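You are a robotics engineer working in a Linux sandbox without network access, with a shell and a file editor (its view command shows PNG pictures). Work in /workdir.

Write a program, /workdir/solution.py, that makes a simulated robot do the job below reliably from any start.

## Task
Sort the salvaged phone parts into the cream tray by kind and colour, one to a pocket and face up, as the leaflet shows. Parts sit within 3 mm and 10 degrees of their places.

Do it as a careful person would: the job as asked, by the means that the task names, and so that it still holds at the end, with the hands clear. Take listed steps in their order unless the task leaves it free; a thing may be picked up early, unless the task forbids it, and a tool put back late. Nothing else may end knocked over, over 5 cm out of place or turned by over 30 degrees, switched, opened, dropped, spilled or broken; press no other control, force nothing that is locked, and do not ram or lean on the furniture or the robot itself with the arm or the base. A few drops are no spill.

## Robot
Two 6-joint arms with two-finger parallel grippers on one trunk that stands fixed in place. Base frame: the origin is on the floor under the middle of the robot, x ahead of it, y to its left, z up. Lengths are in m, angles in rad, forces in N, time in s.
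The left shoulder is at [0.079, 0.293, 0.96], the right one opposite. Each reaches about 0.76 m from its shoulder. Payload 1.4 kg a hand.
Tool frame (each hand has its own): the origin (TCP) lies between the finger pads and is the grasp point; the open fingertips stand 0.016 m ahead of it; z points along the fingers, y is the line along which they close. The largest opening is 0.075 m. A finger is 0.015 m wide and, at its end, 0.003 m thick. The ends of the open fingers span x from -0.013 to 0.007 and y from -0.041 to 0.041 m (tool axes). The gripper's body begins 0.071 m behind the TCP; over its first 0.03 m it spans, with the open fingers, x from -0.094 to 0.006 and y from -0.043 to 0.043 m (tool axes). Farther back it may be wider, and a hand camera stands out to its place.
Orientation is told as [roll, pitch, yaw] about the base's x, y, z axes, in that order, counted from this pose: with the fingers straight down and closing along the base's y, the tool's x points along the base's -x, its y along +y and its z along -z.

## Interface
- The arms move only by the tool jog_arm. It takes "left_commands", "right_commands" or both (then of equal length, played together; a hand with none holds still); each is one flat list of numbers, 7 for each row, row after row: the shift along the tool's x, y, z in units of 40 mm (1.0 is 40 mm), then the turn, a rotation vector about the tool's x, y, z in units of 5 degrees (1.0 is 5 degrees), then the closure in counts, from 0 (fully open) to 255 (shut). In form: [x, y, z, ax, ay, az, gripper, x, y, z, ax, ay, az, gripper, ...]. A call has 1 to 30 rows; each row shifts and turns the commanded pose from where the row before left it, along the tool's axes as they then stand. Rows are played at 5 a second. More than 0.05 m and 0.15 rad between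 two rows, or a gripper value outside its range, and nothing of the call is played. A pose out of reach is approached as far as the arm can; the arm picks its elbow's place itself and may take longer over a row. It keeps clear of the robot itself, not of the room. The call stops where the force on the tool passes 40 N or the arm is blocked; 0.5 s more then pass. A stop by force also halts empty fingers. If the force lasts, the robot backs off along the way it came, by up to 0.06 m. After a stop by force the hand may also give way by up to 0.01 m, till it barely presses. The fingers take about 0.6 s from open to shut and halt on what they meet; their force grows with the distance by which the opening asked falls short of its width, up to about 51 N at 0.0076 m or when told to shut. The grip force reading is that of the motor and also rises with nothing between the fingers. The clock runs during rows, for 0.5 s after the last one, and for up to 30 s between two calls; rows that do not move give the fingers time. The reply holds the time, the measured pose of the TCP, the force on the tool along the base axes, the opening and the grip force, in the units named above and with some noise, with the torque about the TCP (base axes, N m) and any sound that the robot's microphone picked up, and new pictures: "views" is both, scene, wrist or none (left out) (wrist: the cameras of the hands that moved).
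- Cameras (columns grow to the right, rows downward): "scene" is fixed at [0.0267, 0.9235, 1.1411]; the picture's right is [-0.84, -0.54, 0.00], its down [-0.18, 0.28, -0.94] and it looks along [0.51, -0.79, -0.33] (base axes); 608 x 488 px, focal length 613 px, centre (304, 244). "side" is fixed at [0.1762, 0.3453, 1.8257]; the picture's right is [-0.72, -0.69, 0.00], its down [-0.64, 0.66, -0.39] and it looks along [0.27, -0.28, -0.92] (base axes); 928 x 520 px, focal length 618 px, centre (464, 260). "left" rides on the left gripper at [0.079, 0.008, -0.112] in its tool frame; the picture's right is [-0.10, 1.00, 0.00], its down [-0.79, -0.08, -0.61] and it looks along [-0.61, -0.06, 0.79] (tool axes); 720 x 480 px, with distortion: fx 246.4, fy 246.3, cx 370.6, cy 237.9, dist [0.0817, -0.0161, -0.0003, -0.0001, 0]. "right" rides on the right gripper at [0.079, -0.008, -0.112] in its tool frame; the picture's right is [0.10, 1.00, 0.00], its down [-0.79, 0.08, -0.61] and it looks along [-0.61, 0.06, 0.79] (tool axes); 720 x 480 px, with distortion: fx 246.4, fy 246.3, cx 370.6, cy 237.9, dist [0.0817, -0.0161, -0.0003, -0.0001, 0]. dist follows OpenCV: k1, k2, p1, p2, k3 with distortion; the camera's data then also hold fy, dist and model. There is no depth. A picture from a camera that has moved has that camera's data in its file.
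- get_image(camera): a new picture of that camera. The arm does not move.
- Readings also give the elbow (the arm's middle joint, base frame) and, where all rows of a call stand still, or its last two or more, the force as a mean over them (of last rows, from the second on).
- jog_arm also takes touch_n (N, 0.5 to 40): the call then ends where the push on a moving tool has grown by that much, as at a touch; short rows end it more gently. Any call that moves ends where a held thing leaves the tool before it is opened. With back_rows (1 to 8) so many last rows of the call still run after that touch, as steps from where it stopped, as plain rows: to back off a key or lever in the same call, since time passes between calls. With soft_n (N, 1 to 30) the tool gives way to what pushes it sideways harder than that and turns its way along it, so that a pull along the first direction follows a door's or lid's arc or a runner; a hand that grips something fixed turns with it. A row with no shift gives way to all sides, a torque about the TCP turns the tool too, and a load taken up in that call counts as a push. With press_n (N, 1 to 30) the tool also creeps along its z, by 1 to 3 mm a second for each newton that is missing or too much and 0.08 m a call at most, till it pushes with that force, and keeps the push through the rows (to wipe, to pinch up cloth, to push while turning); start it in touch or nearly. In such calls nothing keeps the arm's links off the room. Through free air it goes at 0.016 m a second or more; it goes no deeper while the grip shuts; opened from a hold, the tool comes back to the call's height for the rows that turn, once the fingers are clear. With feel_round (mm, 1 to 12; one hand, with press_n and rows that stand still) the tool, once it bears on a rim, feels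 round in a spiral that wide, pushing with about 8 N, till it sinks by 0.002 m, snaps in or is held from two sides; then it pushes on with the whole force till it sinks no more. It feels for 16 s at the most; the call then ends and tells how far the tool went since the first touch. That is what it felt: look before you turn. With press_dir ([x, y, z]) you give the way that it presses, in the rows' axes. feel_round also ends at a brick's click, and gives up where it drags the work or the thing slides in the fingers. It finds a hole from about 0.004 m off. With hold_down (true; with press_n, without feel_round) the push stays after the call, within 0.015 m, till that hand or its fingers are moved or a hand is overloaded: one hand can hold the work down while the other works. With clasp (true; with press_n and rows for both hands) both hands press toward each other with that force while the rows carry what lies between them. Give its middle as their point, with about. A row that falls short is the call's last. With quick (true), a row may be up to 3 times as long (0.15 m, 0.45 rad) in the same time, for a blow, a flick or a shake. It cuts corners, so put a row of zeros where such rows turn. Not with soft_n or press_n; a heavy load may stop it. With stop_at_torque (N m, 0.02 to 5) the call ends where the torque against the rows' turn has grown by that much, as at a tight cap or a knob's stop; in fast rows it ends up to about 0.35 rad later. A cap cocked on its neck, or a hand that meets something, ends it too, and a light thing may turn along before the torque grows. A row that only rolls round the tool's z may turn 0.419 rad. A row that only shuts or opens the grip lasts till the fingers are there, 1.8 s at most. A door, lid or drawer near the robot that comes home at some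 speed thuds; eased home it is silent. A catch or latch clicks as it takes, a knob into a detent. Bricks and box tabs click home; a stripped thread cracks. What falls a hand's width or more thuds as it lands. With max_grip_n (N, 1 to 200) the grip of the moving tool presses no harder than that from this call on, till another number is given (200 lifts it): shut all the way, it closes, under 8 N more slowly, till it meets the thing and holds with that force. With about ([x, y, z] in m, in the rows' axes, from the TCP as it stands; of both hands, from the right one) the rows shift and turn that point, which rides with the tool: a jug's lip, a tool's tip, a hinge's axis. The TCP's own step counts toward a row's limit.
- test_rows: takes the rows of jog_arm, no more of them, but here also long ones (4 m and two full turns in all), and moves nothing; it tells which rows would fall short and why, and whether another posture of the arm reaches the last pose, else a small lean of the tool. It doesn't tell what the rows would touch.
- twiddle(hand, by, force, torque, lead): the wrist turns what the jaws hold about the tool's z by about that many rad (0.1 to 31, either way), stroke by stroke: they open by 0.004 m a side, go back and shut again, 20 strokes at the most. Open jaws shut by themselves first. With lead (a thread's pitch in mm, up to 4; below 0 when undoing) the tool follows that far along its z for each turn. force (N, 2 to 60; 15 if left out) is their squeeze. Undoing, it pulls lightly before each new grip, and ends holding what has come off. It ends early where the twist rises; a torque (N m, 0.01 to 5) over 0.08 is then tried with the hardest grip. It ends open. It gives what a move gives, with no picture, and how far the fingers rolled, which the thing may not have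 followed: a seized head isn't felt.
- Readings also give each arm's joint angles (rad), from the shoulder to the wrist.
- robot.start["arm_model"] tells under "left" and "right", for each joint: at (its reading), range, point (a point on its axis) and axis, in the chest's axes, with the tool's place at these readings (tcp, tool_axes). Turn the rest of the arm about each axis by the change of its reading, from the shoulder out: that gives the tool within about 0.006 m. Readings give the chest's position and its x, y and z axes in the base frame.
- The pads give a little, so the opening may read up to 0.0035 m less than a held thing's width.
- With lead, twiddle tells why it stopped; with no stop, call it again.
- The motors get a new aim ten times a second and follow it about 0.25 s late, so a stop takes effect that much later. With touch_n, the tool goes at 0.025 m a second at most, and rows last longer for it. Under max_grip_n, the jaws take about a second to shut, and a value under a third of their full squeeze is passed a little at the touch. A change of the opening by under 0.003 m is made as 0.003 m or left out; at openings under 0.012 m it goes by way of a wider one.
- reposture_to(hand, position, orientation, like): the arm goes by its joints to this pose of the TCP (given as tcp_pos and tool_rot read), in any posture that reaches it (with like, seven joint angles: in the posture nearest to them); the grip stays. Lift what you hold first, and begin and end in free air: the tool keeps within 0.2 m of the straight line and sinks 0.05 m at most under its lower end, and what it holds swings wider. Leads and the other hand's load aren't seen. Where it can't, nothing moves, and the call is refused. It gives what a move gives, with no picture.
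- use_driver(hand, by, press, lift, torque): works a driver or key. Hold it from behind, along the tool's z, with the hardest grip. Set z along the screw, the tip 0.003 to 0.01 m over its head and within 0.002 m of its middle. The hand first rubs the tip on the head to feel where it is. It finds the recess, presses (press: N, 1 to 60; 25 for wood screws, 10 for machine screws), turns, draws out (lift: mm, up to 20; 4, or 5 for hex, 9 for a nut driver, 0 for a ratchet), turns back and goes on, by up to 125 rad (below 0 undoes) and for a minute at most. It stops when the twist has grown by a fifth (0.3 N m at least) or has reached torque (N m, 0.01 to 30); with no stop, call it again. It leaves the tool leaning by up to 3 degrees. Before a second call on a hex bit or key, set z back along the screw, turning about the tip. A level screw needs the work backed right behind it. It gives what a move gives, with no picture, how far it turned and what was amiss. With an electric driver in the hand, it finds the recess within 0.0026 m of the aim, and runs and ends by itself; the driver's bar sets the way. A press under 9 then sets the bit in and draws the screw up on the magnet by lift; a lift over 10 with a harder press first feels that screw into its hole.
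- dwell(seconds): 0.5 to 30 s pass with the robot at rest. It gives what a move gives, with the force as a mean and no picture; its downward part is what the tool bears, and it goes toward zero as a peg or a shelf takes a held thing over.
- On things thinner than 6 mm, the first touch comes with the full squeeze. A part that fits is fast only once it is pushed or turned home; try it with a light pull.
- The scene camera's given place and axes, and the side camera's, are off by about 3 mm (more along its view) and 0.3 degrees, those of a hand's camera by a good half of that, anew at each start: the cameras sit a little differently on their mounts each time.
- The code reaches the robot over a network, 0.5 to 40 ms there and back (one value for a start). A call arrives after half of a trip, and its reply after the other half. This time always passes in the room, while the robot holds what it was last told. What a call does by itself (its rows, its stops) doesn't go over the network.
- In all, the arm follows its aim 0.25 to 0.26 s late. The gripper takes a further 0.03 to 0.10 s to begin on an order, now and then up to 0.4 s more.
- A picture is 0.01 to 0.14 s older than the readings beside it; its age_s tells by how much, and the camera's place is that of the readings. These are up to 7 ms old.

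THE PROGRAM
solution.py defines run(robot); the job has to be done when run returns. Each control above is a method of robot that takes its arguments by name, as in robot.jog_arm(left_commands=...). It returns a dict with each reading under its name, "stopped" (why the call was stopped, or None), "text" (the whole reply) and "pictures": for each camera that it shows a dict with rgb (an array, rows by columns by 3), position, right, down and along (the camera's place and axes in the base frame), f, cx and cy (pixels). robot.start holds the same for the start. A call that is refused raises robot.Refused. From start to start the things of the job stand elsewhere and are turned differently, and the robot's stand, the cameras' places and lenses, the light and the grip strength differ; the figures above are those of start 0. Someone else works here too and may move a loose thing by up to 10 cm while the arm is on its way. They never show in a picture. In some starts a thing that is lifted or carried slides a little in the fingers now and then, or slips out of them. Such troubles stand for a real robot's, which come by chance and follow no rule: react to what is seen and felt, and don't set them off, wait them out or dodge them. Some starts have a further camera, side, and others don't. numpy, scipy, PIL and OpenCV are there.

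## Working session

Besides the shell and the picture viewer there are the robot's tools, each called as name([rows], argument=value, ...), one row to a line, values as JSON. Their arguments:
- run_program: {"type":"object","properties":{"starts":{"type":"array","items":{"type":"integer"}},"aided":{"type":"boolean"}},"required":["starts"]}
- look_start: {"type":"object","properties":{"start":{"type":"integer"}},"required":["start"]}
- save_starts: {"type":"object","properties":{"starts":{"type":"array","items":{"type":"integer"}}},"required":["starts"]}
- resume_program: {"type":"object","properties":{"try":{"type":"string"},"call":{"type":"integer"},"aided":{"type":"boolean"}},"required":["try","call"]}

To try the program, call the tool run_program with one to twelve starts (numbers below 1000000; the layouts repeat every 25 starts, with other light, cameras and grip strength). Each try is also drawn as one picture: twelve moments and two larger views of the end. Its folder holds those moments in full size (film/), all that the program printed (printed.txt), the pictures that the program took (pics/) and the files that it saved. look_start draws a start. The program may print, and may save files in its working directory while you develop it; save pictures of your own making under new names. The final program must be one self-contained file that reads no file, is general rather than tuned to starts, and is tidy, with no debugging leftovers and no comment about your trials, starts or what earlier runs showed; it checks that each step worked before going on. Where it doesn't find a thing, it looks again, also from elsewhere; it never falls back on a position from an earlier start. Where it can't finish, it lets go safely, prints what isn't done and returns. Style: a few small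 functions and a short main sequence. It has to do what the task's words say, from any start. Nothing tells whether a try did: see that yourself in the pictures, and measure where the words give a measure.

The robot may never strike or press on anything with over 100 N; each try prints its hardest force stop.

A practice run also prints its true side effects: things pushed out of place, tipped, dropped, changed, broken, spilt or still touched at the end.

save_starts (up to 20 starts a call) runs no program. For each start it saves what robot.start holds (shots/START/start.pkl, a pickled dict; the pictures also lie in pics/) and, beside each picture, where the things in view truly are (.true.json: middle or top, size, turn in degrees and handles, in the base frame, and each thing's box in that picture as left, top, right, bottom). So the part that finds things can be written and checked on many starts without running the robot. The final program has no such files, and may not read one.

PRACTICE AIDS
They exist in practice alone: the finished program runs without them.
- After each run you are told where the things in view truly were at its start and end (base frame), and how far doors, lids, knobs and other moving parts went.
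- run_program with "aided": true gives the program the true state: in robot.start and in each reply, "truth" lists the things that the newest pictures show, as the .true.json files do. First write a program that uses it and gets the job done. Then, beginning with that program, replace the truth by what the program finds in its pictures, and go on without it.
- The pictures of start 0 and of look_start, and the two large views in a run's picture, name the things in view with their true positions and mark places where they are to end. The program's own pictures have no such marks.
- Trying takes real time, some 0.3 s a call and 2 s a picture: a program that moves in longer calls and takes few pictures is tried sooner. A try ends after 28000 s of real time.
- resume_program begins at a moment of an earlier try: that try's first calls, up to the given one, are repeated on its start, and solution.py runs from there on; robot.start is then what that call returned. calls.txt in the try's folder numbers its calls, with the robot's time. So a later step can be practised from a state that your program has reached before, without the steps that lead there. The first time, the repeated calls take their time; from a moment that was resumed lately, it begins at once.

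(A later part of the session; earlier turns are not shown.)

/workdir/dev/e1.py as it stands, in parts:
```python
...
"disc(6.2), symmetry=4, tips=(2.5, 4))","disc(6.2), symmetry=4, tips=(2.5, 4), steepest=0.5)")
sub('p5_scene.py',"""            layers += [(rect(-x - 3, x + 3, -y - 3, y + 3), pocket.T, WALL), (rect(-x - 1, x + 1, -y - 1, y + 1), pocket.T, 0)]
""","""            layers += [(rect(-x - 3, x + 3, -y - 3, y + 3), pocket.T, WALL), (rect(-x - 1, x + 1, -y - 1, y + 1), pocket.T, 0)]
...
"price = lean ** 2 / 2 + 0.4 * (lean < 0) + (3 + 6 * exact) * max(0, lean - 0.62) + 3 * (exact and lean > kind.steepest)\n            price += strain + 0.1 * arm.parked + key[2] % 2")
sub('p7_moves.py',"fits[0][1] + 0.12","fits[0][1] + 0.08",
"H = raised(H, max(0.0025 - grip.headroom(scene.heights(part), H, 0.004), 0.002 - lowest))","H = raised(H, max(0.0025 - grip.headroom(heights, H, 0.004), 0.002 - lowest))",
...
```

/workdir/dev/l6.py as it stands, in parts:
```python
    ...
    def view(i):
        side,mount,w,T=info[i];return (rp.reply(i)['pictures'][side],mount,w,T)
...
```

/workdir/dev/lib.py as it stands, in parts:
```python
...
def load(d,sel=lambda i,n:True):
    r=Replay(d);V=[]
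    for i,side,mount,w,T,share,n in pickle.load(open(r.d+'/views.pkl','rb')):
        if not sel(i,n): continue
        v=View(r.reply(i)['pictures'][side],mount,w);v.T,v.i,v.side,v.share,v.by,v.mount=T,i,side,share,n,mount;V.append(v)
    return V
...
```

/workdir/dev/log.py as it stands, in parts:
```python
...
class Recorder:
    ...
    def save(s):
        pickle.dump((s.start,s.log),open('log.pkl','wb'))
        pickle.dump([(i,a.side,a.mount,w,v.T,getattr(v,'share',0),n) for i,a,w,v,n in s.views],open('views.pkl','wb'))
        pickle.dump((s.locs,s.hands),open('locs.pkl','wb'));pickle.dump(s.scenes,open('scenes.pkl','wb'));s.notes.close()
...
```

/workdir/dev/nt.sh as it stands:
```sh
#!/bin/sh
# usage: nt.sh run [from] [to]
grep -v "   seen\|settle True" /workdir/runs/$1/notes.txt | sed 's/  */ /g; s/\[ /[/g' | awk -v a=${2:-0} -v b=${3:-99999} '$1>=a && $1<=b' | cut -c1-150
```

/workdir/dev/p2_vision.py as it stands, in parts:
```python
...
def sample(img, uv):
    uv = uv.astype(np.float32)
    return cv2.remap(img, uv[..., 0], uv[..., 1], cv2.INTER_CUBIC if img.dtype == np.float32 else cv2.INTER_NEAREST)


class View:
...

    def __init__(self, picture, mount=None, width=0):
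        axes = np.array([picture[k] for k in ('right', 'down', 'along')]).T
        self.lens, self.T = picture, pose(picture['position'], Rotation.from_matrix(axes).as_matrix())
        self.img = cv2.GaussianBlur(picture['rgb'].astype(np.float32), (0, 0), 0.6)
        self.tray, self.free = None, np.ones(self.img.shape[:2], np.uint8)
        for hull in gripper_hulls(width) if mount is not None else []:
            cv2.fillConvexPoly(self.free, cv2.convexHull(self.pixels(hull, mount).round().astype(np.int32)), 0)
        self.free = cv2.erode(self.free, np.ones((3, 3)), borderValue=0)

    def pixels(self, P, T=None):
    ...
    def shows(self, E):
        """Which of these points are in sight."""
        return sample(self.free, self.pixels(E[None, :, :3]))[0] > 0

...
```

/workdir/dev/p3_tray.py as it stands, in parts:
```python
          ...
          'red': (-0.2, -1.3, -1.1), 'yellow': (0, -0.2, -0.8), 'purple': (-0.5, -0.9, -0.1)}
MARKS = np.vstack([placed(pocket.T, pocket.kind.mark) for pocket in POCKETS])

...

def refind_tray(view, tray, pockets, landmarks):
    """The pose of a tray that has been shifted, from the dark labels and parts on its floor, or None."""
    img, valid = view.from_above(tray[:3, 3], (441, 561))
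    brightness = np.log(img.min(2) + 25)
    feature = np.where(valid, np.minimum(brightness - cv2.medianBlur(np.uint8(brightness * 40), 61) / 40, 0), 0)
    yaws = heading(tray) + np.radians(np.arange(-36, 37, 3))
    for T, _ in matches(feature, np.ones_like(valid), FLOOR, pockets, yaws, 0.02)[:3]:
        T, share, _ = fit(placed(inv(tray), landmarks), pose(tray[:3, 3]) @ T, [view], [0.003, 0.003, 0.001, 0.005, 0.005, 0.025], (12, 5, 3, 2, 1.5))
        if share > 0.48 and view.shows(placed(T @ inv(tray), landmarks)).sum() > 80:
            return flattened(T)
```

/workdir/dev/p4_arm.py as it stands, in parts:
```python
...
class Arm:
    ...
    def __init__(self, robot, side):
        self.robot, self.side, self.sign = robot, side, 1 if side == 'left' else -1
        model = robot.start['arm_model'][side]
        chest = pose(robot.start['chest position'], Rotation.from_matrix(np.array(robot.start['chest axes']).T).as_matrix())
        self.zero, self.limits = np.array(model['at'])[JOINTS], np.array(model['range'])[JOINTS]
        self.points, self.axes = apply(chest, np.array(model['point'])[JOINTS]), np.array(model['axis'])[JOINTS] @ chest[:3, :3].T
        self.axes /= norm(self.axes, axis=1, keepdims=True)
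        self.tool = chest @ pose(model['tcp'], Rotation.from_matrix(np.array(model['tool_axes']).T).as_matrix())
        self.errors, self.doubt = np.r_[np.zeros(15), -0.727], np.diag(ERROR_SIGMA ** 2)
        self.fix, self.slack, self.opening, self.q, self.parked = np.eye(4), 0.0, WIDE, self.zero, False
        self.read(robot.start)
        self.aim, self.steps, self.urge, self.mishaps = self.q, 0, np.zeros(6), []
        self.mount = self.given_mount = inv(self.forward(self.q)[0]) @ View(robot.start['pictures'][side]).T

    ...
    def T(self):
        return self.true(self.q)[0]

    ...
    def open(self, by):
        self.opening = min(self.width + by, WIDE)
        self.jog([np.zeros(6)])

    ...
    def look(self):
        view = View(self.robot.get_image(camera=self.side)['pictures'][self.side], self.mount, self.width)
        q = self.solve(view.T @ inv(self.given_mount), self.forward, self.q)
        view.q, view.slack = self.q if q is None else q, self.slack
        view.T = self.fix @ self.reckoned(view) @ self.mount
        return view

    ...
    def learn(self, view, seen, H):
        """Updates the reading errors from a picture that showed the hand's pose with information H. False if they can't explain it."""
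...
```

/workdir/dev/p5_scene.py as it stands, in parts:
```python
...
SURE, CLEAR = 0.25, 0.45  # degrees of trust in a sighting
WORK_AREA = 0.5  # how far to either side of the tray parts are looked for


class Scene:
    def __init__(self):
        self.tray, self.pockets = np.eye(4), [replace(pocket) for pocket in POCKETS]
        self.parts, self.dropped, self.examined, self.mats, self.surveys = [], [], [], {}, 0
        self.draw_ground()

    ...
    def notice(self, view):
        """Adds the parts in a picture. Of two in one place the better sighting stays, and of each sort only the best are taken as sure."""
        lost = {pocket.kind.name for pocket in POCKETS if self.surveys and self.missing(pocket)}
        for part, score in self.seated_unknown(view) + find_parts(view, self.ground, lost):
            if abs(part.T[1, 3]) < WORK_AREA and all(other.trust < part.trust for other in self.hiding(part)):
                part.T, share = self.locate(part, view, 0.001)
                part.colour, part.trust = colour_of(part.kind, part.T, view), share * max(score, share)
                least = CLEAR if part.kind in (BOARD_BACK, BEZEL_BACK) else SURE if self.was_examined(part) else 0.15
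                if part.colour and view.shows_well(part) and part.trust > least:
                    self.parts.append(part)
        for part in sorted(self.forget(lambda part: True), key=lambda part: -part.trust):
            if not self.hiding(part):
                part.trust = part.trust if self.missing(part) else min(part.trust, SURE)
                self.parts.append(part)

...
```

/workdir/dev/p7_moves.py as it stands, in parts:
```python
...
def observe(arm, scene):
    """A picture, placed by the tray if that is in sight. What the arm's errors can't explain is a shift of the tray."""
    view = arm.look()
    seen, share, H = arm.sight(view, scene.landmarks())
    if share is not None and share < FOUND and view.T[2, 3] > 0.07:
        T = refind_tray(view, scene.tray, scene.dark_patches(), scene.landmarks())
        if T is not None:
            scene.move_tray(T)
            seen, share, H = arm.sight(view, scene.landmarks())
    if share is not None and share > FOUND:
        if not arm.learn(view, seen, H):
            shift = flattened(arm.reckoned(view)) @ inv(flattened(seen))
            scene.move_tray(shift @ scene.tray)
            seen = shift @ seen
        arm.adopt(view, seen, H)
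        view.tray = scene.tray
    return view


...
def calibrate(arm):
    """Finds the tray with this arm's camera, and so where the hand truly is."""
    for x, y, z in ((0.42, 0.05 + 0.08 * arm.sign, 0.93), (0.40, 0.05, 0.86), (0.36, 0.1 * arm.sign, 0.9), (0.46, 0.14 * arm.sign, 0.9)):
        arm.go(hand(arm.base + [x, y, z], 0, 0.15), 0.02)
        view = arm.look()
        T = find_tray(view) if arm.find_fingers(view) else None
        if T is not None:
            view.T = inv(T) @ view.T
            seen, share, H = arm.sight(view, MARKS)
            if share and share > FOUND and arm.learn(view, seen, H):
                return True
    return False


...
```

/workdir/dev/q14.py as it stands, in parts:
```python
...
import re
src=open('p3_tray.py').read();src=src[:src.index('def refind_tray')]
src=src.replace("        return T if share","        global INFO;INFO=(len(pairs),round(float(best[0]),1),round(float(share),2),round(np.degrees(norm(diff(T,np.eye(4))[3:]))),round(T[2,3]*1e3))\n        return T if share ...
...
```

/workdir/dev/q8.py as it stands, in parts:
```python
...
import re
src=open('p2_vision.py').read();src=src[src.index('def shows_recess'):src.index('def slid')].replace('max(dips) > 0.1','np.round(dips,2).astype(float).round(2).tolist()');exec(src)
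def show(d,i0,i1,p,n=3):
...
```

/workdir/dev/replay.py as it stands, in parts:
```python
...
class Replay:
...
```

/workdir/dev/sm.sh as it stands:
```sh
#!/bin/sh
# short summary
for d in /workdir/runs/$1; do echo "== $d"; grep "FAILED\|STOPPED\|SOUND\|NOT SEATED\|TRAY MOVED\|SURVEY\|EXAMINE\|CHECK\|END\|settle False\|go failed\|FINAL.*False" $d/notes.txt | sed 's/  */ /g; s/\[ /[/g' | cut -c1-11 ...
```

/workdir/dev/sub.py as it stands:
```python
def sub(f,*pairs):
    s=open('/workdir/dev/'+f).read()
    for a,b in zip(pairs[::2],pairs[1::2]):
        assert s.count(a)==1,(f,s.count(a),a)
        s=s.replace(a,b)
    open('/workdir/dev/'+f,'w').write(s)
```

```bash
cd /workdir/dev; cat > e2.py <<'E'
from sub import sub
sub('p2_vision.py',"def __init__(self, picture, mount=None, width=0):","def __init__(self, picture, mount=None, width=0, balance=1):",
"cv2.GaussianBlur(picture['rgb'].astype(np.float32), (0, 0), 0.6)","cv2.GaussianBlur(np.float32(picture['rgb'] * balance), (0, 0), 0.6)")
sub('p4_arm.py',"self.aim, self.steps, self.urge, self.mishaps = self.q, 0, np.zeros(6), []","self.aim, self.steps, self.urge, self.mishaps, self.balance = self.q, 0, np.zeros(6), [], 1",
"['pictures'][self.side], self.mount, self.width)","['pictures'][self.side], self.mount, self.width, self.balance)")
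sub('p3_tray.py',"""def refind_tray(""",'''def white_balance(view):
    """The factors for red, green and blue that give the tray's floor its true colour."""
    floor = np.mgrid[-0.09:0.09:0.005, -0.15:0.15:0.005, 0:1].reshape(3, -1).T
    colour = np.median(sample(view.img, view.pixels(floor[None, view.shows(floor)]))[0], 0)
    return np.array(CREAM) * colour[1] / colour


def refind_tray(''',"MARKS = np.vstack","CREAM = (1.06, 1, 0.9)\nMARKS = np.vstack")
sub('p7_moves.py',"""arm.learn(view, seen, H):
                return True""","""arm.learn(view, seen, H):
                arm.balance = white_balance(view)
                return True""",'"""Finds the tray with this arm\'s camera, and so where the hand truly is."""','"""Finds the tray with this arm\'s camera, and so where the hand truly is and what colour cast the camera has."""')
sub('p5_scene.py',"""WORK_AREA = 0.5  # how far to either side of the tray parts are looked for
""",'''

def in_work_area(T):
    """Whether a place is near enough to the tray, and short of the leaflet with its pictures of parts."""
    x, y = T[:2, 3]
    return abs(y) < 0.5 and (x < 0.24 or abs(y) > 0.25)
''',"if abs(part.T[1, 3]) < WORK_AREA and all(","if in_work_area(part.T) and all(")
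sub('log.py',"[(i,a.side,a.mount,w,v.T,getattr(v,'share',0),n) for i,a,w,v,n in s.views],open('views.pkl','wb'))","[(i,a.side,a.mount,w,v.T,getattr(v,'share',0),n) for i,a,w,v,n in s.views],open('views.pkl','wb'));pickle.dump({a.side:a.balance for i,a,w,v,n in s.views},open('wb.pkl','wb'))")
sub('lib.py',"    r=Replay(d);V=[]\n","    r=Replay(d);V=[];B=pickle.load(open(r.d+'/wb.pkl','rb')) if os.path.exists(r.d+'/wb.pkl') else {'left':1,'right':1}\n","[side],mount,w);","[side],mount,w,B[side]);")
E
python e2.py; python - <<'E'
import glob,re
X=[]
for f in glob.glob('/workdir/runs/03*/notes.txt'):
    for l in open(f):
        if ' seen ' in l:
            p=list(map(float,l.split('[')[1].split(']')[0].split()));t=float(l.split()[-1])
            if p[0]>200 and t>.25: X.append((round(p[0]),round(p[1]),t,l.split('seen')[1].split('[')[0].strip(),f.split('/')[-2]))
for x in sorted(set(X)): print(x)
E
./nt.sh 035_start99 0 2000 | grep -v "obs \|in hand\|RELEASE\|FINAL\|mats" | awk '$1>=330 && $1<=900' | cut -c1-130 | head -120
```

```text
(207, -397, 0.5, 'blue board', '035_start93')
(220, -304, 0.63, 'purple holder', '035_start93')
(233, -281, 0.55, 'module', '030_start79')
(277, 60, 0.48, 'black board', '035_start98')
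(282, 204, 0.38, 'black board', '035_start98')
(283, 208, 0.44, 'black board', '035_start98')
(288, 77, 0.36, 'black board', '035_start98')
(289, 209, 0.42, 'black board', '035_start98')
(293, 140, 0.26, 'module', '035_start93')
(294, 203, 0.35, 'black board', '035_start98')
(296, 202, 0.4, 'black board', '035_start98')
(296, 203, 0.37, 'black board', '035_start98')
(305, 211, 0.45, 'module', '035_start87')
330 locate board black share 0.75 moved [-1.1 0.1 0.7 -2.4] z -6.3 tilt 0.3 | loc 0.47 [-2.6 0.7 0.9] view 329
333 shut 43.1 tip [-158.7 -6.5 -6. ]
345 locate board black share 0.67 moved [-0.9 0.1 0.2 0.3] z 0.2 tilt 0.4 | loc 0.62 [0.3 -0.4 -0.4] view 344
345 LIES black board [-0.2 -0.4 0.2 2.2 6.9 -12.8] seated
345 PLAN red holder [-20. -303.6 2.9 -5.8 1.9 8.4] 0.68 ('right', 27, 0, 0) to [-7.3 -65.2 0. ] s 3.9
347 locate holder red share 0.86 moved [0.1 -0.5 -0.1 0.8] z 2.8 tilt 0.3 | loc 0.68 [0.5 1.2 0.7] view 346
350 locate holder red share 0.84 moved [0.3 0.8 -0.3 5.4] z 2.7 tilt 0.2 | loc 0.58 [1.2 1. 0.1] view 349
352 shut 35.4 tip [-20.8 -302.2 -1.5]
366 locate holder red share 0.8 moved [-0.5 0. 0.2 14. ] z 0.2 tilt 0.3 | loc 0.7 [-0. 0.1 -0.3] view 365
366 LIES red holder [0.3 0.6 0.2 -1.9 -4.4 -24.8] seated
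366 PLAN red holder [47.5 -301.1 2.7 -4.5 19.7 -3084.1] 0.72 ('right', 22, 2, 2) to [-155. -10. -785.4] s 18.8
368 locate holder red share 0.92 moved [0.3 -0. 0.1 1.4] z 2.8 tilt 0.4 | loc 0.58 [-0. 0.4 1.4] view 367
370 locate holder red share 0.84 moved [-0.2 0.4 0.5 -0.4] z 3.5 tilt 0.3 | loc 0.53 [0.8 0.5 2.4] view 369
373 shut 35.2 tip [47.4 -300.9 2.7]
381 locate holder red share 0.93 moved [2.7 0.2 0.1 -15.4] z -6.9 tilt 0.7 | loc 0.89 [-0.3 0.5 -0.5] view 380
381 LIES red holder [3.4 0.6 0.1 0.4 12.3 -14.6] False
381 PLAN red holder [-151.6 -9.4 -6.9 -4.5 11.8 -800. ] 0.75 ('right', 22, 0, 0) to [-7.3 -124.4 0. ] s 4.0
384 locate holder red share 0.92 moved [0.1 0.1 -0.5 -3.1] z -7.3 tilt 0.4 | loc 0.93 [0.4 -0.5 -1. ] view 383
386 locate holder red share 0.92 moved [0.2 -0.1 -0.4 -2.4] z -7.4 tilt 0.5 | loc 0.87 [0.5 -0.7 -0.9] view 385
392 shut 35.2 tip [-152.4 -8.3 -6.4]
404 locate holder red share 0.81 moved [0.5 -0.5 0.1 -0.2] z 0.1 tilt 0.5 | loc 0.71 [-0.3 -0. 0. ] view 403
404 LIES red holder [0.3 -0.4 0.1 -2.8 -7.4 1.5] seated
404 PLAN yellow holder [-14.4 -397. 2.5 -2.4 -9.3 3135.1] 0.71 ('right', 22, 2, 2) to [-155. -10. -1570.8] s 7.7
406 locate holder yellow share 0.87 moved [-1.5 -0.8 0.5 2.3] z 3.1 tilt 0.2 | loc 0.51 [-0.6 0.4 0.6] view 405
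408 locate holder yellow share 0.82 moved [-0.4 0.2 0.1 12.7] z 3.1 tilt 0.8 | loc 0.48 [-0.8 1. 1.2] view 407
413 shut 35.2 tip [-19.7 -397.7 -1.3]
421 locate holder yellow share 0.9 moved [-0.3 0.6 0.3 -36.5] z -6.7 tilt 1.0 | loc 0.7 [-0.7 0.4 -0.4] view 420
421 LIES yellow holder [0.7 1. 0.3 16.7 1.9 -31.3] False
421 PLAN yellow holder [-154.3 -9. -6.7 11.7 14.7 -1602. ] 0.72 ('left', 32, 0, 0) to [-42.5 -65.2 0. ] s 5.0
424 locate holder yellow share 0.84 moved [0.3 0.9 -0. -1. ] z -6.8 tilt 0.8 | loc 0.79 [-0.7 -0.6 -0.3] view 423
426 locate holder yellow share 0.87 moved [-0.2 0.1 0.3 -5.2] z -6.7 tilt 0.6 | loc 0.8 [-0.9 -0.2 0.3] view 425
430 shut 35.4 tip [-156. -8.5 -7.2]
440 locate holder yellow share 0.67 moved [-0.8 -0.5 0.8 -1.1] z 0.8 tilt 0.8 | loc 0.74 [-0. 0.4 -2.2] view 439
440 LIES yellow holder [-1.1 -0.6 0.8 -12.9 -5.2 8.1] seated
440 PLAN yellow holder [-146. 359. 3.1 -17.8 0.9 -336.9] 0.67 ('left', 36, 0, 0) to [-42.5 -124.4 0. ] s 3.5
443 locate holder yellow share 0.83 moved [-0.6 1.9 -0.3 4.8] z 2.8 tilt 0.7 | loc 0.55 [0.8 0.1 0.1] view 442
446 locate holder yellow share 0.77 moved [0.7 0.1 0.3 -0.1] z 3.3 tilt 0.7 | loc None view 445
451 shut 35.2 tip [-144.6 362.4 2.1]
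467 TRAY MOVED [-0. -3.9 0. 0. 0. 8.1]
467 locate holder yellow share 0.47 moved [0.7 -1.1 -0.5 69.2] z -0.5 tilt 1.0 | loc 0.66 [-0.9 4.2 -2.5] view 466
467 LIES yellow holder [0.2 -0.5 -0.5 -15.1 8.5 75. ] seated
467 PLAN purple holder [107.1 -294.7 2. -18.5 13.9 -177.5] 0.59 ('right', 32, 0, 0) to [-77.1 -69.7 8.1] s 3.0
471 locate holder purple share 0.85 moved [2.8 -3.9 0. 15.9] z 2.1 tilt 0.9 | loc None view 470
473 locate holder purple share 0.84 moved [0.2 -0.8 -0.3 16.6] z 2.7 tilt 0.5 | loc None view 472
476 shut 35.4 tip [111.4 -299.3 3.6]
489 locate holder purple share 0.72 moved [-1. -0.1 0.3 1.9] z 0.3 tilt 0.5 | loc 0.7 [-0.1 -0.2 -0.7] view 488
489 LIES purple holder [-0.3 0. 0.3 -5.6 -7.7 -11.7] seated
489 PLAN purple holder [99.7 275.5 2.7 -2.5 -25.8 2920.5] 0.53 ('left', 32, 2, 2) to [-155. -10. 1570.8] s 7.4
492 locate holder purple share 0.82 moved [-0.5 -0.4 0.5 -15.7] z 3.1 tilt 0.2 | loc 0.51 [-0.7 -1.1 1.3] view 491
494 locate holder purple share 0.75 moved [-0.4 0.9 -0.1 7.9] z 2.9 tilt 0.3 | loc 0.47 [-0.2 0.3 0.2] view 493
497 shut 35.4 tip [98. 276.6 0.7]
499 STOPPED stopped in row 19 (left hand): the held thing left the tool; the commanded pose is now the measured one
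499 go failed False [55.7 26.9 2.1 10.5 3.4 210. ]
499 FAILED it did not get there
500 shut 0.0 tip [-99.5 17.2 32.3]
501 EXAMINE [-99.5 17.2 0. ]
507 there purple holder [-73. 40.6 0. 7.6 8.2 1766.4] 0.7 False
509 RECESS purple holder False [18.7 76.3 61.9] view 508
511 RECESS purple holder False [-39.6 66.7 63.1] view 510
513 RECESS purple holder False [66. 42.3 62.1] view 512
515 RECESS purple holder False [78.1 -12.1 61.2] view 514
515 PLAN holder_back [-73. 40.6 0. 7.6 8.2 1766.4] 1 ('right', 50, 0, 0) to [-76.6 -128.9 8.1] s 1.9
521 locate holder_back purple share 0.8 moved [-0.4 0.3 0.1 -8.5] z 0.2 tilt 0.1 | loc 0.71 [-0.4 0.5 -0.3] view 520
537 go failed False [7.5 1.7 3.8 13.8 -15.7 -2.3]
539 shut 0.0 tip [-69.2 38.7 2.3]
539 FAILED the fingers missed it
540 shut 0.0 tip [-69.2 38.7 2.3]
541 EXAMINE [-69.2 38.7 0. ]
550 there purple holder [-73.6 40.7 0.2 2.1 10.6 1772.2] 0.68 False
552 RECESS purple holder False [20.7 75.7 62. ] view 551
554 RECESS purple holder False [-40.1 67.8 61.6] view 553
556 RECESS purple holder False [66.3 40.6 62.9] view 555
558 RECESS purple holder False [77.2 -13. 62.2] view 557
558 PLAN holder_back [-73.6 40.7 0.2 2.1 10.6 1772.2] 1 ('right', 50, 0, 0) to [-76.6 -128.9 8.1] s 0.7
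562 locate holder_back purple share 0.84 moved [-0.2 0.5 0. -6.9] z 0.2 tilt 0.1 | loc 0.71 [-0.6 0.7 0.4] view 561
573 shut 0.0 tip [-71.6 40.9 2.1]
573 FAILED the fingers missed it
574 shut 0.0 tip [-71.6 40.9 2.1]
575 EXAMINE [-71.6 40.9 0. ]
584 there purple holder [-73.6 40.7 0.1 2.7 8.8 1769.8] 0.69 False
586 RECESS purple holder False [20.6 76.1 61.5] view 585
588 RECESS purple holder False [-40.1 67.5 61.9] view 587
590 RECESS purple holder False [66.2 41.1 62.7] view 589
592 RECESS purple holder False [77.3 -13. 62.1] view 591
592 PLAN holder_back [-73.6 40.7 0.1 2.7 8.8 1769.8] 1 ('right', 50, 0, 0) to [-76.6 -128.9 8.1] s 10.3
596 locate holder_back purple share 0.83 moved [-0.2 0.3 0.2 -3.8] z 0.3 tilt 0.3 | loc 0.71 [-0.4 0.3 0.4] view 595
606 shut 0.0 tip [-72. 40.8 1.9]
606 FAILED the fingers missed it
607 shut 0.0 tip [-72. 40.8 2. ]
608 EXAMINE [-72. 40.8 0. ]
617 there purple holder [-74. 40.8 0.1 1.5 12.2 1773.2] 0.69 False
619 RECESS purple holder False [20.3 75.9 61.9] view 618
621 RECESS purple holder False [-40.1 67.3 62.2] view 620
623 RECESS purple holder False [66.5 40.6 62.7] view 622
625 RECESS purple holder False [77. -12.9 62.4] view 624
625 PLAN holder_back [-74. 40.8 0.1 1.5 12.2 1773.2] 1 ('left', 22, 2, 2) to [-155. -10. 1570.8] s 18.9
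627 locate holder_back purple share 0.9 moved [-0.1 -0.4 -0.1 -4.4] z -0.0 tilt 0.7 | loc 0.64 [-0.6 -0.9 -0.2] view 626
629 locate holder_back purple share 0.86 moved [0.1 -0.1 -0. 9.4] z -0.0 tilt 0.5 | loc 0.63 [-0.3 -0.7 -0.1] view 628
632 shut 35.2 tip [-72.8 39. -0.1]
641 locate holder_back purple share 0.91 moved [-4.7 0.6 0.5 -0.3] z -6.5 tilt 0.9 | loc 0.59 [-0.4 0.4 -1.2] view 640
641 LIES purple holder [-4.3 0.8 0.5 -15.5 3.3 -6.5] False
641 PLAN holder_back [-159.3 -9.2 -6.5 -9.6 14.8 1564.2] 0.73 ('right', 50, 0, 0) to [-76.6 -128.9 8.1] s 2.1
644 locate holder_back purple share 0.85 moved [-0.1 -0.2 0. 3.5] z -6.4 tilt 0.0 | loc 0.85 [-0.6 -0.1 1. ] view 643
650 shut 35.2 tip [-158.2 -8. -7. ]
657 EXAMINE [-152.8 -48.7 -7. ]
664 there purple holder [-144.8 -51.1 -7.2 -3.6 11.1 2609.7] 0.77 False
666 RECESS purple holder True [62.5 43.5 64.8] view 665
666 PLAN purple holder [-144.8 -51.1 -7.2 -3.6 11.1 2609.7] 0.77 ('right', 8, 0, 0) to [-76.6 -128.9 8.1] s 3.6
669 locate holder purple share 0.94 moved [0.2 -0.2 0.5 13. ] z -6.8 tilt 0.9 | loc 0.86 [0.2 0.1 -0.1] view 668
671 locate holder purple share 0.94 moved [-0. -0.1 0.3 1.1] z -6.7 tilt 1.1 | loc 0.8 [0.2 -0.1 -0. ] view 670
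674 shut 35.2 tip [-137.2 -55.9 -6.9]
676 STOPPED stopped in row 11 (right hand): the held thing left the tool; the commanded pose is now the measured one
676 go failed False [-32.8 17.6 6.6 -56.4 55.4 1474.4]
676 FAILED it did not get there
677 shut 0.2 tip [-115.3 -111.3 36.4]
678 EXAMINE [-115.3 -111.3 0. ]
684 there purple holder [-123.8 -109.7 -6.9 -0.9 -6.7 445.6] 0.81 False
686 RECESS purple holder False [-71. 27.5 64.8] view 685
688 RECESS purple holder False [-69.4 -30.1 65.4] view 687
690 RECESS purple holder False [-29. 71.7 63.4] view 689
```

```bash
cd /workdir/dev; ./nt.sh 035_start99 0 2000 | grep -v "obs \|in hand\|RELEASE\|FINAL\|mats\|RECESS.*False\|locate" | awk '$1>=690' | cut -c1-130 | head -120; ./sm.sh 035_start99 16
```

```text
696 PLAN holder_back [-123.8 -109.7 -6.9 -0.9 -6.7 445.6] 1 ('right', 50, 0, 0) to [-76.6 -128.9 8.1] s 68.3
707 shut 0.0 tip [-122.4 -108. 4.8]
707 FAILED the fingers missed it
708 shut 0.0 tip [-122.4 -108. 4.8]
709 EXAMINE [-122.4 -108. 0. ]
716 there purple holder [-123.7 -109.7 -7.2 2.8 -7. 445.1] 0.8 False
728 PLAN holder_back [-123.7 -109.7 -7.2 2.8 -7. 445.1] 1 ('left', 50, 0, 0) to [-76.6 -128.9 8.1] s 79.2
739 shut 0.0 tip [-126.8 -108.6 2.4]
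739 FAILED the fingers missed it
740 shut 0.0 tip [-126.9 -108.5 2.2]
741 EXAMINE [-126.9 -108.5 0. ]
750 there purple holder [-124. -109.8 -7.2 1.2 -6.4 444.8] 0.78 False
762 PLAN holder_back [-124. -109.8 -7.2 1.2 -6.4 444.8] 1 ('right', 50, 0, 0) to [-76.6 -128.9 8.1] s 59.4
772 shut 0.0 tip [-128.7 -110.2 1.6]
772 FAILED the fingers missed it
773 shut 0.0 tip [-128.7 -110.2 1.6]
774 EXAMINE [-128.7 -110.2 0. ]
781 there purple holder [-125.1 -110. -7.2 0.2 -5.2 442. ] 0.78 False
781 PLAN bezel [-83.1 268.7 2.5 15. 9.3 254.3] 0.77 ('left', 22, 0, 0) to [-17.8 39.1 8.1] s 2.5
788 shut 31.2 tip [-87. 266.6 0.6]
798 LIES bezel [0.7 -0.2 -0.4 2.6 -3.7 2.3] seated
798 PLAN bezel [-81.5 -306.9 2.7 -9.9 17.8 1400.9] 0.84 ('right', 32, 3, 0) to [-17.4 -7.1 8.1] s 3.4
808 shut 31.2 tip [-82.7 -308.8 2.5]
820 LIES bezel [0.7 -0.1 -0.2 1.7 11.4 1577.8] seated
820 PLAN bezel [-138.2 -309.1 3.5 7. 6.4 1297. ] 0.85 ('right', 27, 3, 0) to [-68.9 38.7 8.1] s 1.2
832 shut 31.2 tip [-142. -311. -1.7]
845 LIES bezel [0.4 0. -0.1 3.5 2.4 1573.8] seated
845 PLAN bezel [-138.5 -401.1 2.1 -6. 13.5 255.4] 0.8 ('right', 22, 0, 0) to [-68.6 -7.5 8.1] s 3.6
857 shut 31.5 tip [-143.6 -403.1 -2.2]
869 LIES bezel [-0.6 0.7 -0.3 -2. 3. 19.1] seated
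869 PLAN module [159. 87.9 -7. -4.9 -3.3 901.6] 0.56 ('left', 50, 3, 0) to [-155. 60. 0.] s 8.0
879 shut 13.2 tip [155.6 84.9 -4.5]
888 LIES module [-1.4 0.2 0.2 -2.5 -4.9 1590.9] False
888 PLAN module [-156.4 60.2 -6.8 -2.5 -4.9 1590.9] 0.56 ('left', 16, 3, 0) to [-18.5 131.5 8.1] s 4.0
895 shut 13.4 tip [-158.2 58.8 -3.2]
911 LIES module [0.1 0. 0.1 0.2 -0.8 1558.2] seated
911 PLAN module [65.5 387.1 -3.9 -5.6 -9. -169. ] 0.53 ('left', -20, 3, 1) to [-18.2 93.3 8.1] s 1.3
917 shut 13.6 tip [70.1 397.4 3. ]
931 LIES module [0.8 -0.8 -0. 2.4 5.8 3001.8] seated
931 PLAN module [14.9 422.2 -3.7 -197.4 -127. 1159.5] 0.76 ('left', 22, 3, 0) to [-69.7 131.1 8.1] s 3.2
937 shut 13.9 tip [11.1 420.1 -2.8]
951 LIES module [-0.2 0.1 -0.1 -3.8 -6.3 1573. ] seated
951 PLAN module [-36.4 -380.6 0. -430.5 195.4 1084.5] 0.66 ('right', 8, 0, 0) to [-155. -220. 0.] s 2.1
960 shut 0.0 tip [-39.3 -386.6 2.4]
960 FAILED the fingers missed it
961 shut 0.0 tip [-39.4 -386.7 2.3]
962 EXAMINE [-39.4 -386.7 0. ]
969 there module [-34.7 -379.2 -4.1 -4. -7.2 1425.5] 0.73 False
969 PLAN module [-34.7 -379.2 -4.1 -4. -7.2 1425.5] 0.73 ('right', 27, 0, 0) to [-155. -10. 785.4] s 3.2
971 refind False share 0.29 2.0 s view 970
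975 shut 13.4 tip [-34.6 -379.8 -3.5]
984 LIES module [-0.6 0.7 0.2 4. -7.3 -48.1] False
984 PLAN module [-155.6 -9.3 -6.8 0.9 -8.5 737.3] 0.64 ('left', 16, 3, 0) to [-69.4 92.9 8.1] s 1.7
991 shut 13.4 tip [-157.4 -8.7 -5. ]
1001 LIES module [-0.2 0. 0.2 -4.8 -1.7 1579.7] seated
1001 CHECK
1015 votes yellow holder -1
1015 votes module 2
1015 EXAMINE [-41.5 -128.6 0. ]
1021 there red holder [-6.1 -128.7 0.1 -2.8 -7.4 9.6] 0.65 True
1021 there yellow holder [-42.3 -129.5 0.5 -0.4 -4.5 28. ] 0.49 True
1021 there purple holder [-125.1 -110. -7.2 0.2 -5.2 442. ] 0.78 False
1023 RECESS purple holder True [-78.2 -6.1 62.1] view 1022
1023 base [('left', array([-535.6, -14.5, -725.3]), np.float64(10.003438559976312)), ('right', array([-542.1, -12.5, -723.8]), np.
1035 PLAN holder_back [-125.1 -110. -7.2 0.2 -5.2 442. ] 1 ('left', 50, 0, 0) to [-76.6 -128.9 8.1] s 61.4
1044 shut 0.4 tip [-129.4 -107.9 -0.6]
1044 FAILED the fingers missed it
1045 shut 0.4 tip [-129.4 -107.9 -0.6]
1046 EXAMINE [-129.4 -107.9 0. ]
1055 there purple holder [-125.2 -110.1 -7.2 3. -6.1 444. ] 0.8 False
1067 PLAN holder_back [-125.2 -110.1 -7.2 3. -6.1 444. ] 1 ('right', 50, 0, 0) to [-76.6 -128.9 8.1] s 37.8
1083 shut 0.0 tip [-130.1 -111.3 -1.2]
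1083 FAILED the fingers missed it
1084 shut 0.0 tip [-130.1 -111.3 -1.2]
1085 EXAMINE [-130.1 -111.3 0. ]
1092 there purple holder [-127.3 -110.4 -7.3 2. -6.4 438.2] 0.8 False
1104 PLAN holder_back [-127.3 -110.4 -7.3 2. -6.4 438.2] 1 ('left', 50, 0, 0) to [-76.6 -128.9 8.1] s 51.8
1115 shut 0.2 tip [-127.9 -110.4 3.8]
1115 FAILED the fingers missed it
1116 shut 0.2 tip [-127.9 -110.4 3.8]
1117 EXAMINE [-127.9 -110.4 0. ]
1126 there purple holder [-127.2 -110.2 -7.3 0.8 -8. 436.4] 0.79 False
1138 PLAN holder_back [-127.2 -110.2 -7.3 0.8 -8. 436.4] 1 ('right', 50, 0, 0) to [-76.6 -128.9 8.1] s 61.5
1149 shut 0.0 tip [-130.3 -113.1 -0.7]
1149 FAILED the fingers missed it
1150 shut 0.0 tip [-130.3 -113.1 -0.7]
1151 EXAMINE [-130.3 -113.1 0. ]
1158 there purple holder [-127.7 -110.4 -7.3 2.9 -5.9 440.1] 0.77 False
1170 PLAN holder_back [-127.7 -110.4 -7.3 2.9 -5.9 440.1] 1 ('left', 50, 0, 0) to [-76.6 -128.9 8.1] s 33.8
1180 shut 0.0 tip [-129.1 -110. 4.8]
1180 FAILED the fingers missed it
1181 shut 0.0 tip [-129.1 -110. 4.9]
1182 EXAMINE [-129.1 -110. 0. ]
1191 there purple holder [-127.7 -110.3 -7.3 1.6 -6.1 434.6] 0.8 False
1203 PLAN holder_back [-127.7 -110.3 -7.3 1.6 -6.1 434.6] 1 ('right', 50, 0, 0) to [-76.6 -128.9 8.1] s 43.9
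1214 shut 0.4 tip [-131.7 -113.2 -2.2]
1214 FAILED the fingers missed it
1215 shut 0.4 tip [-131.7 -113.1 -2.2]
1216 EXAMINE [-131.7 -113.1 0. ]
1223 there purple holder [-127.9 -110.5 -7.3 1. -6.5 433.8] 0.77 False
1235 PLAN holder_back [-127.9 -110.5 -7.3 1. -6.5 433.8] 1 ('left', 50, 0, 0) to [-76.6 -128.9 8.1] s 57.5
1244 shut 0.0 tip [-129.9 -110.2 1.4]
1244 FAILED the fingers missed it
1245 shut 0.0 tip [-129.9 -110.3 1.5]
1246 EXAMINE [-129.9 -110.3 0. ]
1255 there purple holder [-128.1 -110.4 -7.2 1.6 -5.9 434.2] 0.8 False
1267 PLAN holder_back [-128.1 -110.4 -7.2 1.6 -5.9 434.2] 1 ('right', 50, 0, 0) to [-76.6 -128.9 8.1] s 40.3
1275 shut 0.0 tip [-131. -111.8 -1.1]
1275 FAILED the fingers missed it
1276 shut 0.0 tip [-131.2 -111.9 -1.2]
1277 EXAMINE [-131.2 -111.9 0. ]
1284 TRAY MOVED [2.7 -1.9 0. 0. 0. 21.7]
1284 there purple holder [-128.7 -110.3 -7.5 4.5 -5.9 432.5] 0.78 False
1296 PLAN holder_back [-128.7 -110.3 -7.5 4.5 -5.9 432.5] 1 ('left', 0, 2, 2) to [-155. 25. 1570.8] s 9.1
1308 shut 0.0 tip [-120.7 -108.4 -3.6]
1308 FAILED the fingers missed it
1309 shut 0.0 tip [-120.7 -108.4 -3.6]
1310 EXAMINE [-120.7 -108.4 0. ]
1319 there purple holder [-123.3 -111.9 -7.1 -0.2 -7.1 438.8] 0.82 False
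1331 PLAN holder_back [-123.3 -111.9 -7.1 -0.2 -7.1 438.8] 1 ('left', 50, 0, 0) to [-72.2 -127.9 21.7] s 36.0
== /workdir/runs/035_start99
3 SURVEY left
29 SURVEY right
134 FAILED the fingers missed it
136 EXAMINE [71. 387. 0.]
153 FAILED the fingers missed it
155 EXAMINE [71.3 388.4 0. ]
192 STOPPED stopped in row 7 (left hand): the held thing left the tool; the commanded pose is now the measured
192 go failed False [-0.9 0.8 -7.3 3.8 3.6 -1.7]
192 FAILED it slipped
194 EXAMINE [-165.3 60.2 0. ]
467 TRAY MOVED [-0. -3.9 0. 0. 0. 8.1]
499 STOPPED stopped in row 19 (left hand): the held thing left the tool; the commanded pose is now the measure
499 go failed False [55.7 26.9 2.1 10.5 3.4 210. ]
499 FAILED it did not get there
501 EXAMINE [-99.5 17.2 0. ]
537 go failed False [7.5 1.7 3.8 13.8 -15.7 -2.3]
```

```bash
cd /workdir/dev; wc -l p*.py log.py; cat build.sh; ls /workdir /workdir/tries 2>/dev/null | tail -50
```

```text
  216 p1_geometry.py
  272 p2_vision.py
   53 p3_tray.py
  224 p4_arm.py
  123 p5_scene.py
  112 p6_plan.py
  360 p7_moves.py
  132 log.py
 1492 total
cd /workdir/dev; cat p[0-9]_*.py $1 log.py > ../solution.py; python -m py_compile ../solution.py
/workdir:
__pycache__
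dev
pics
runs
shots
solution.py
start0
```

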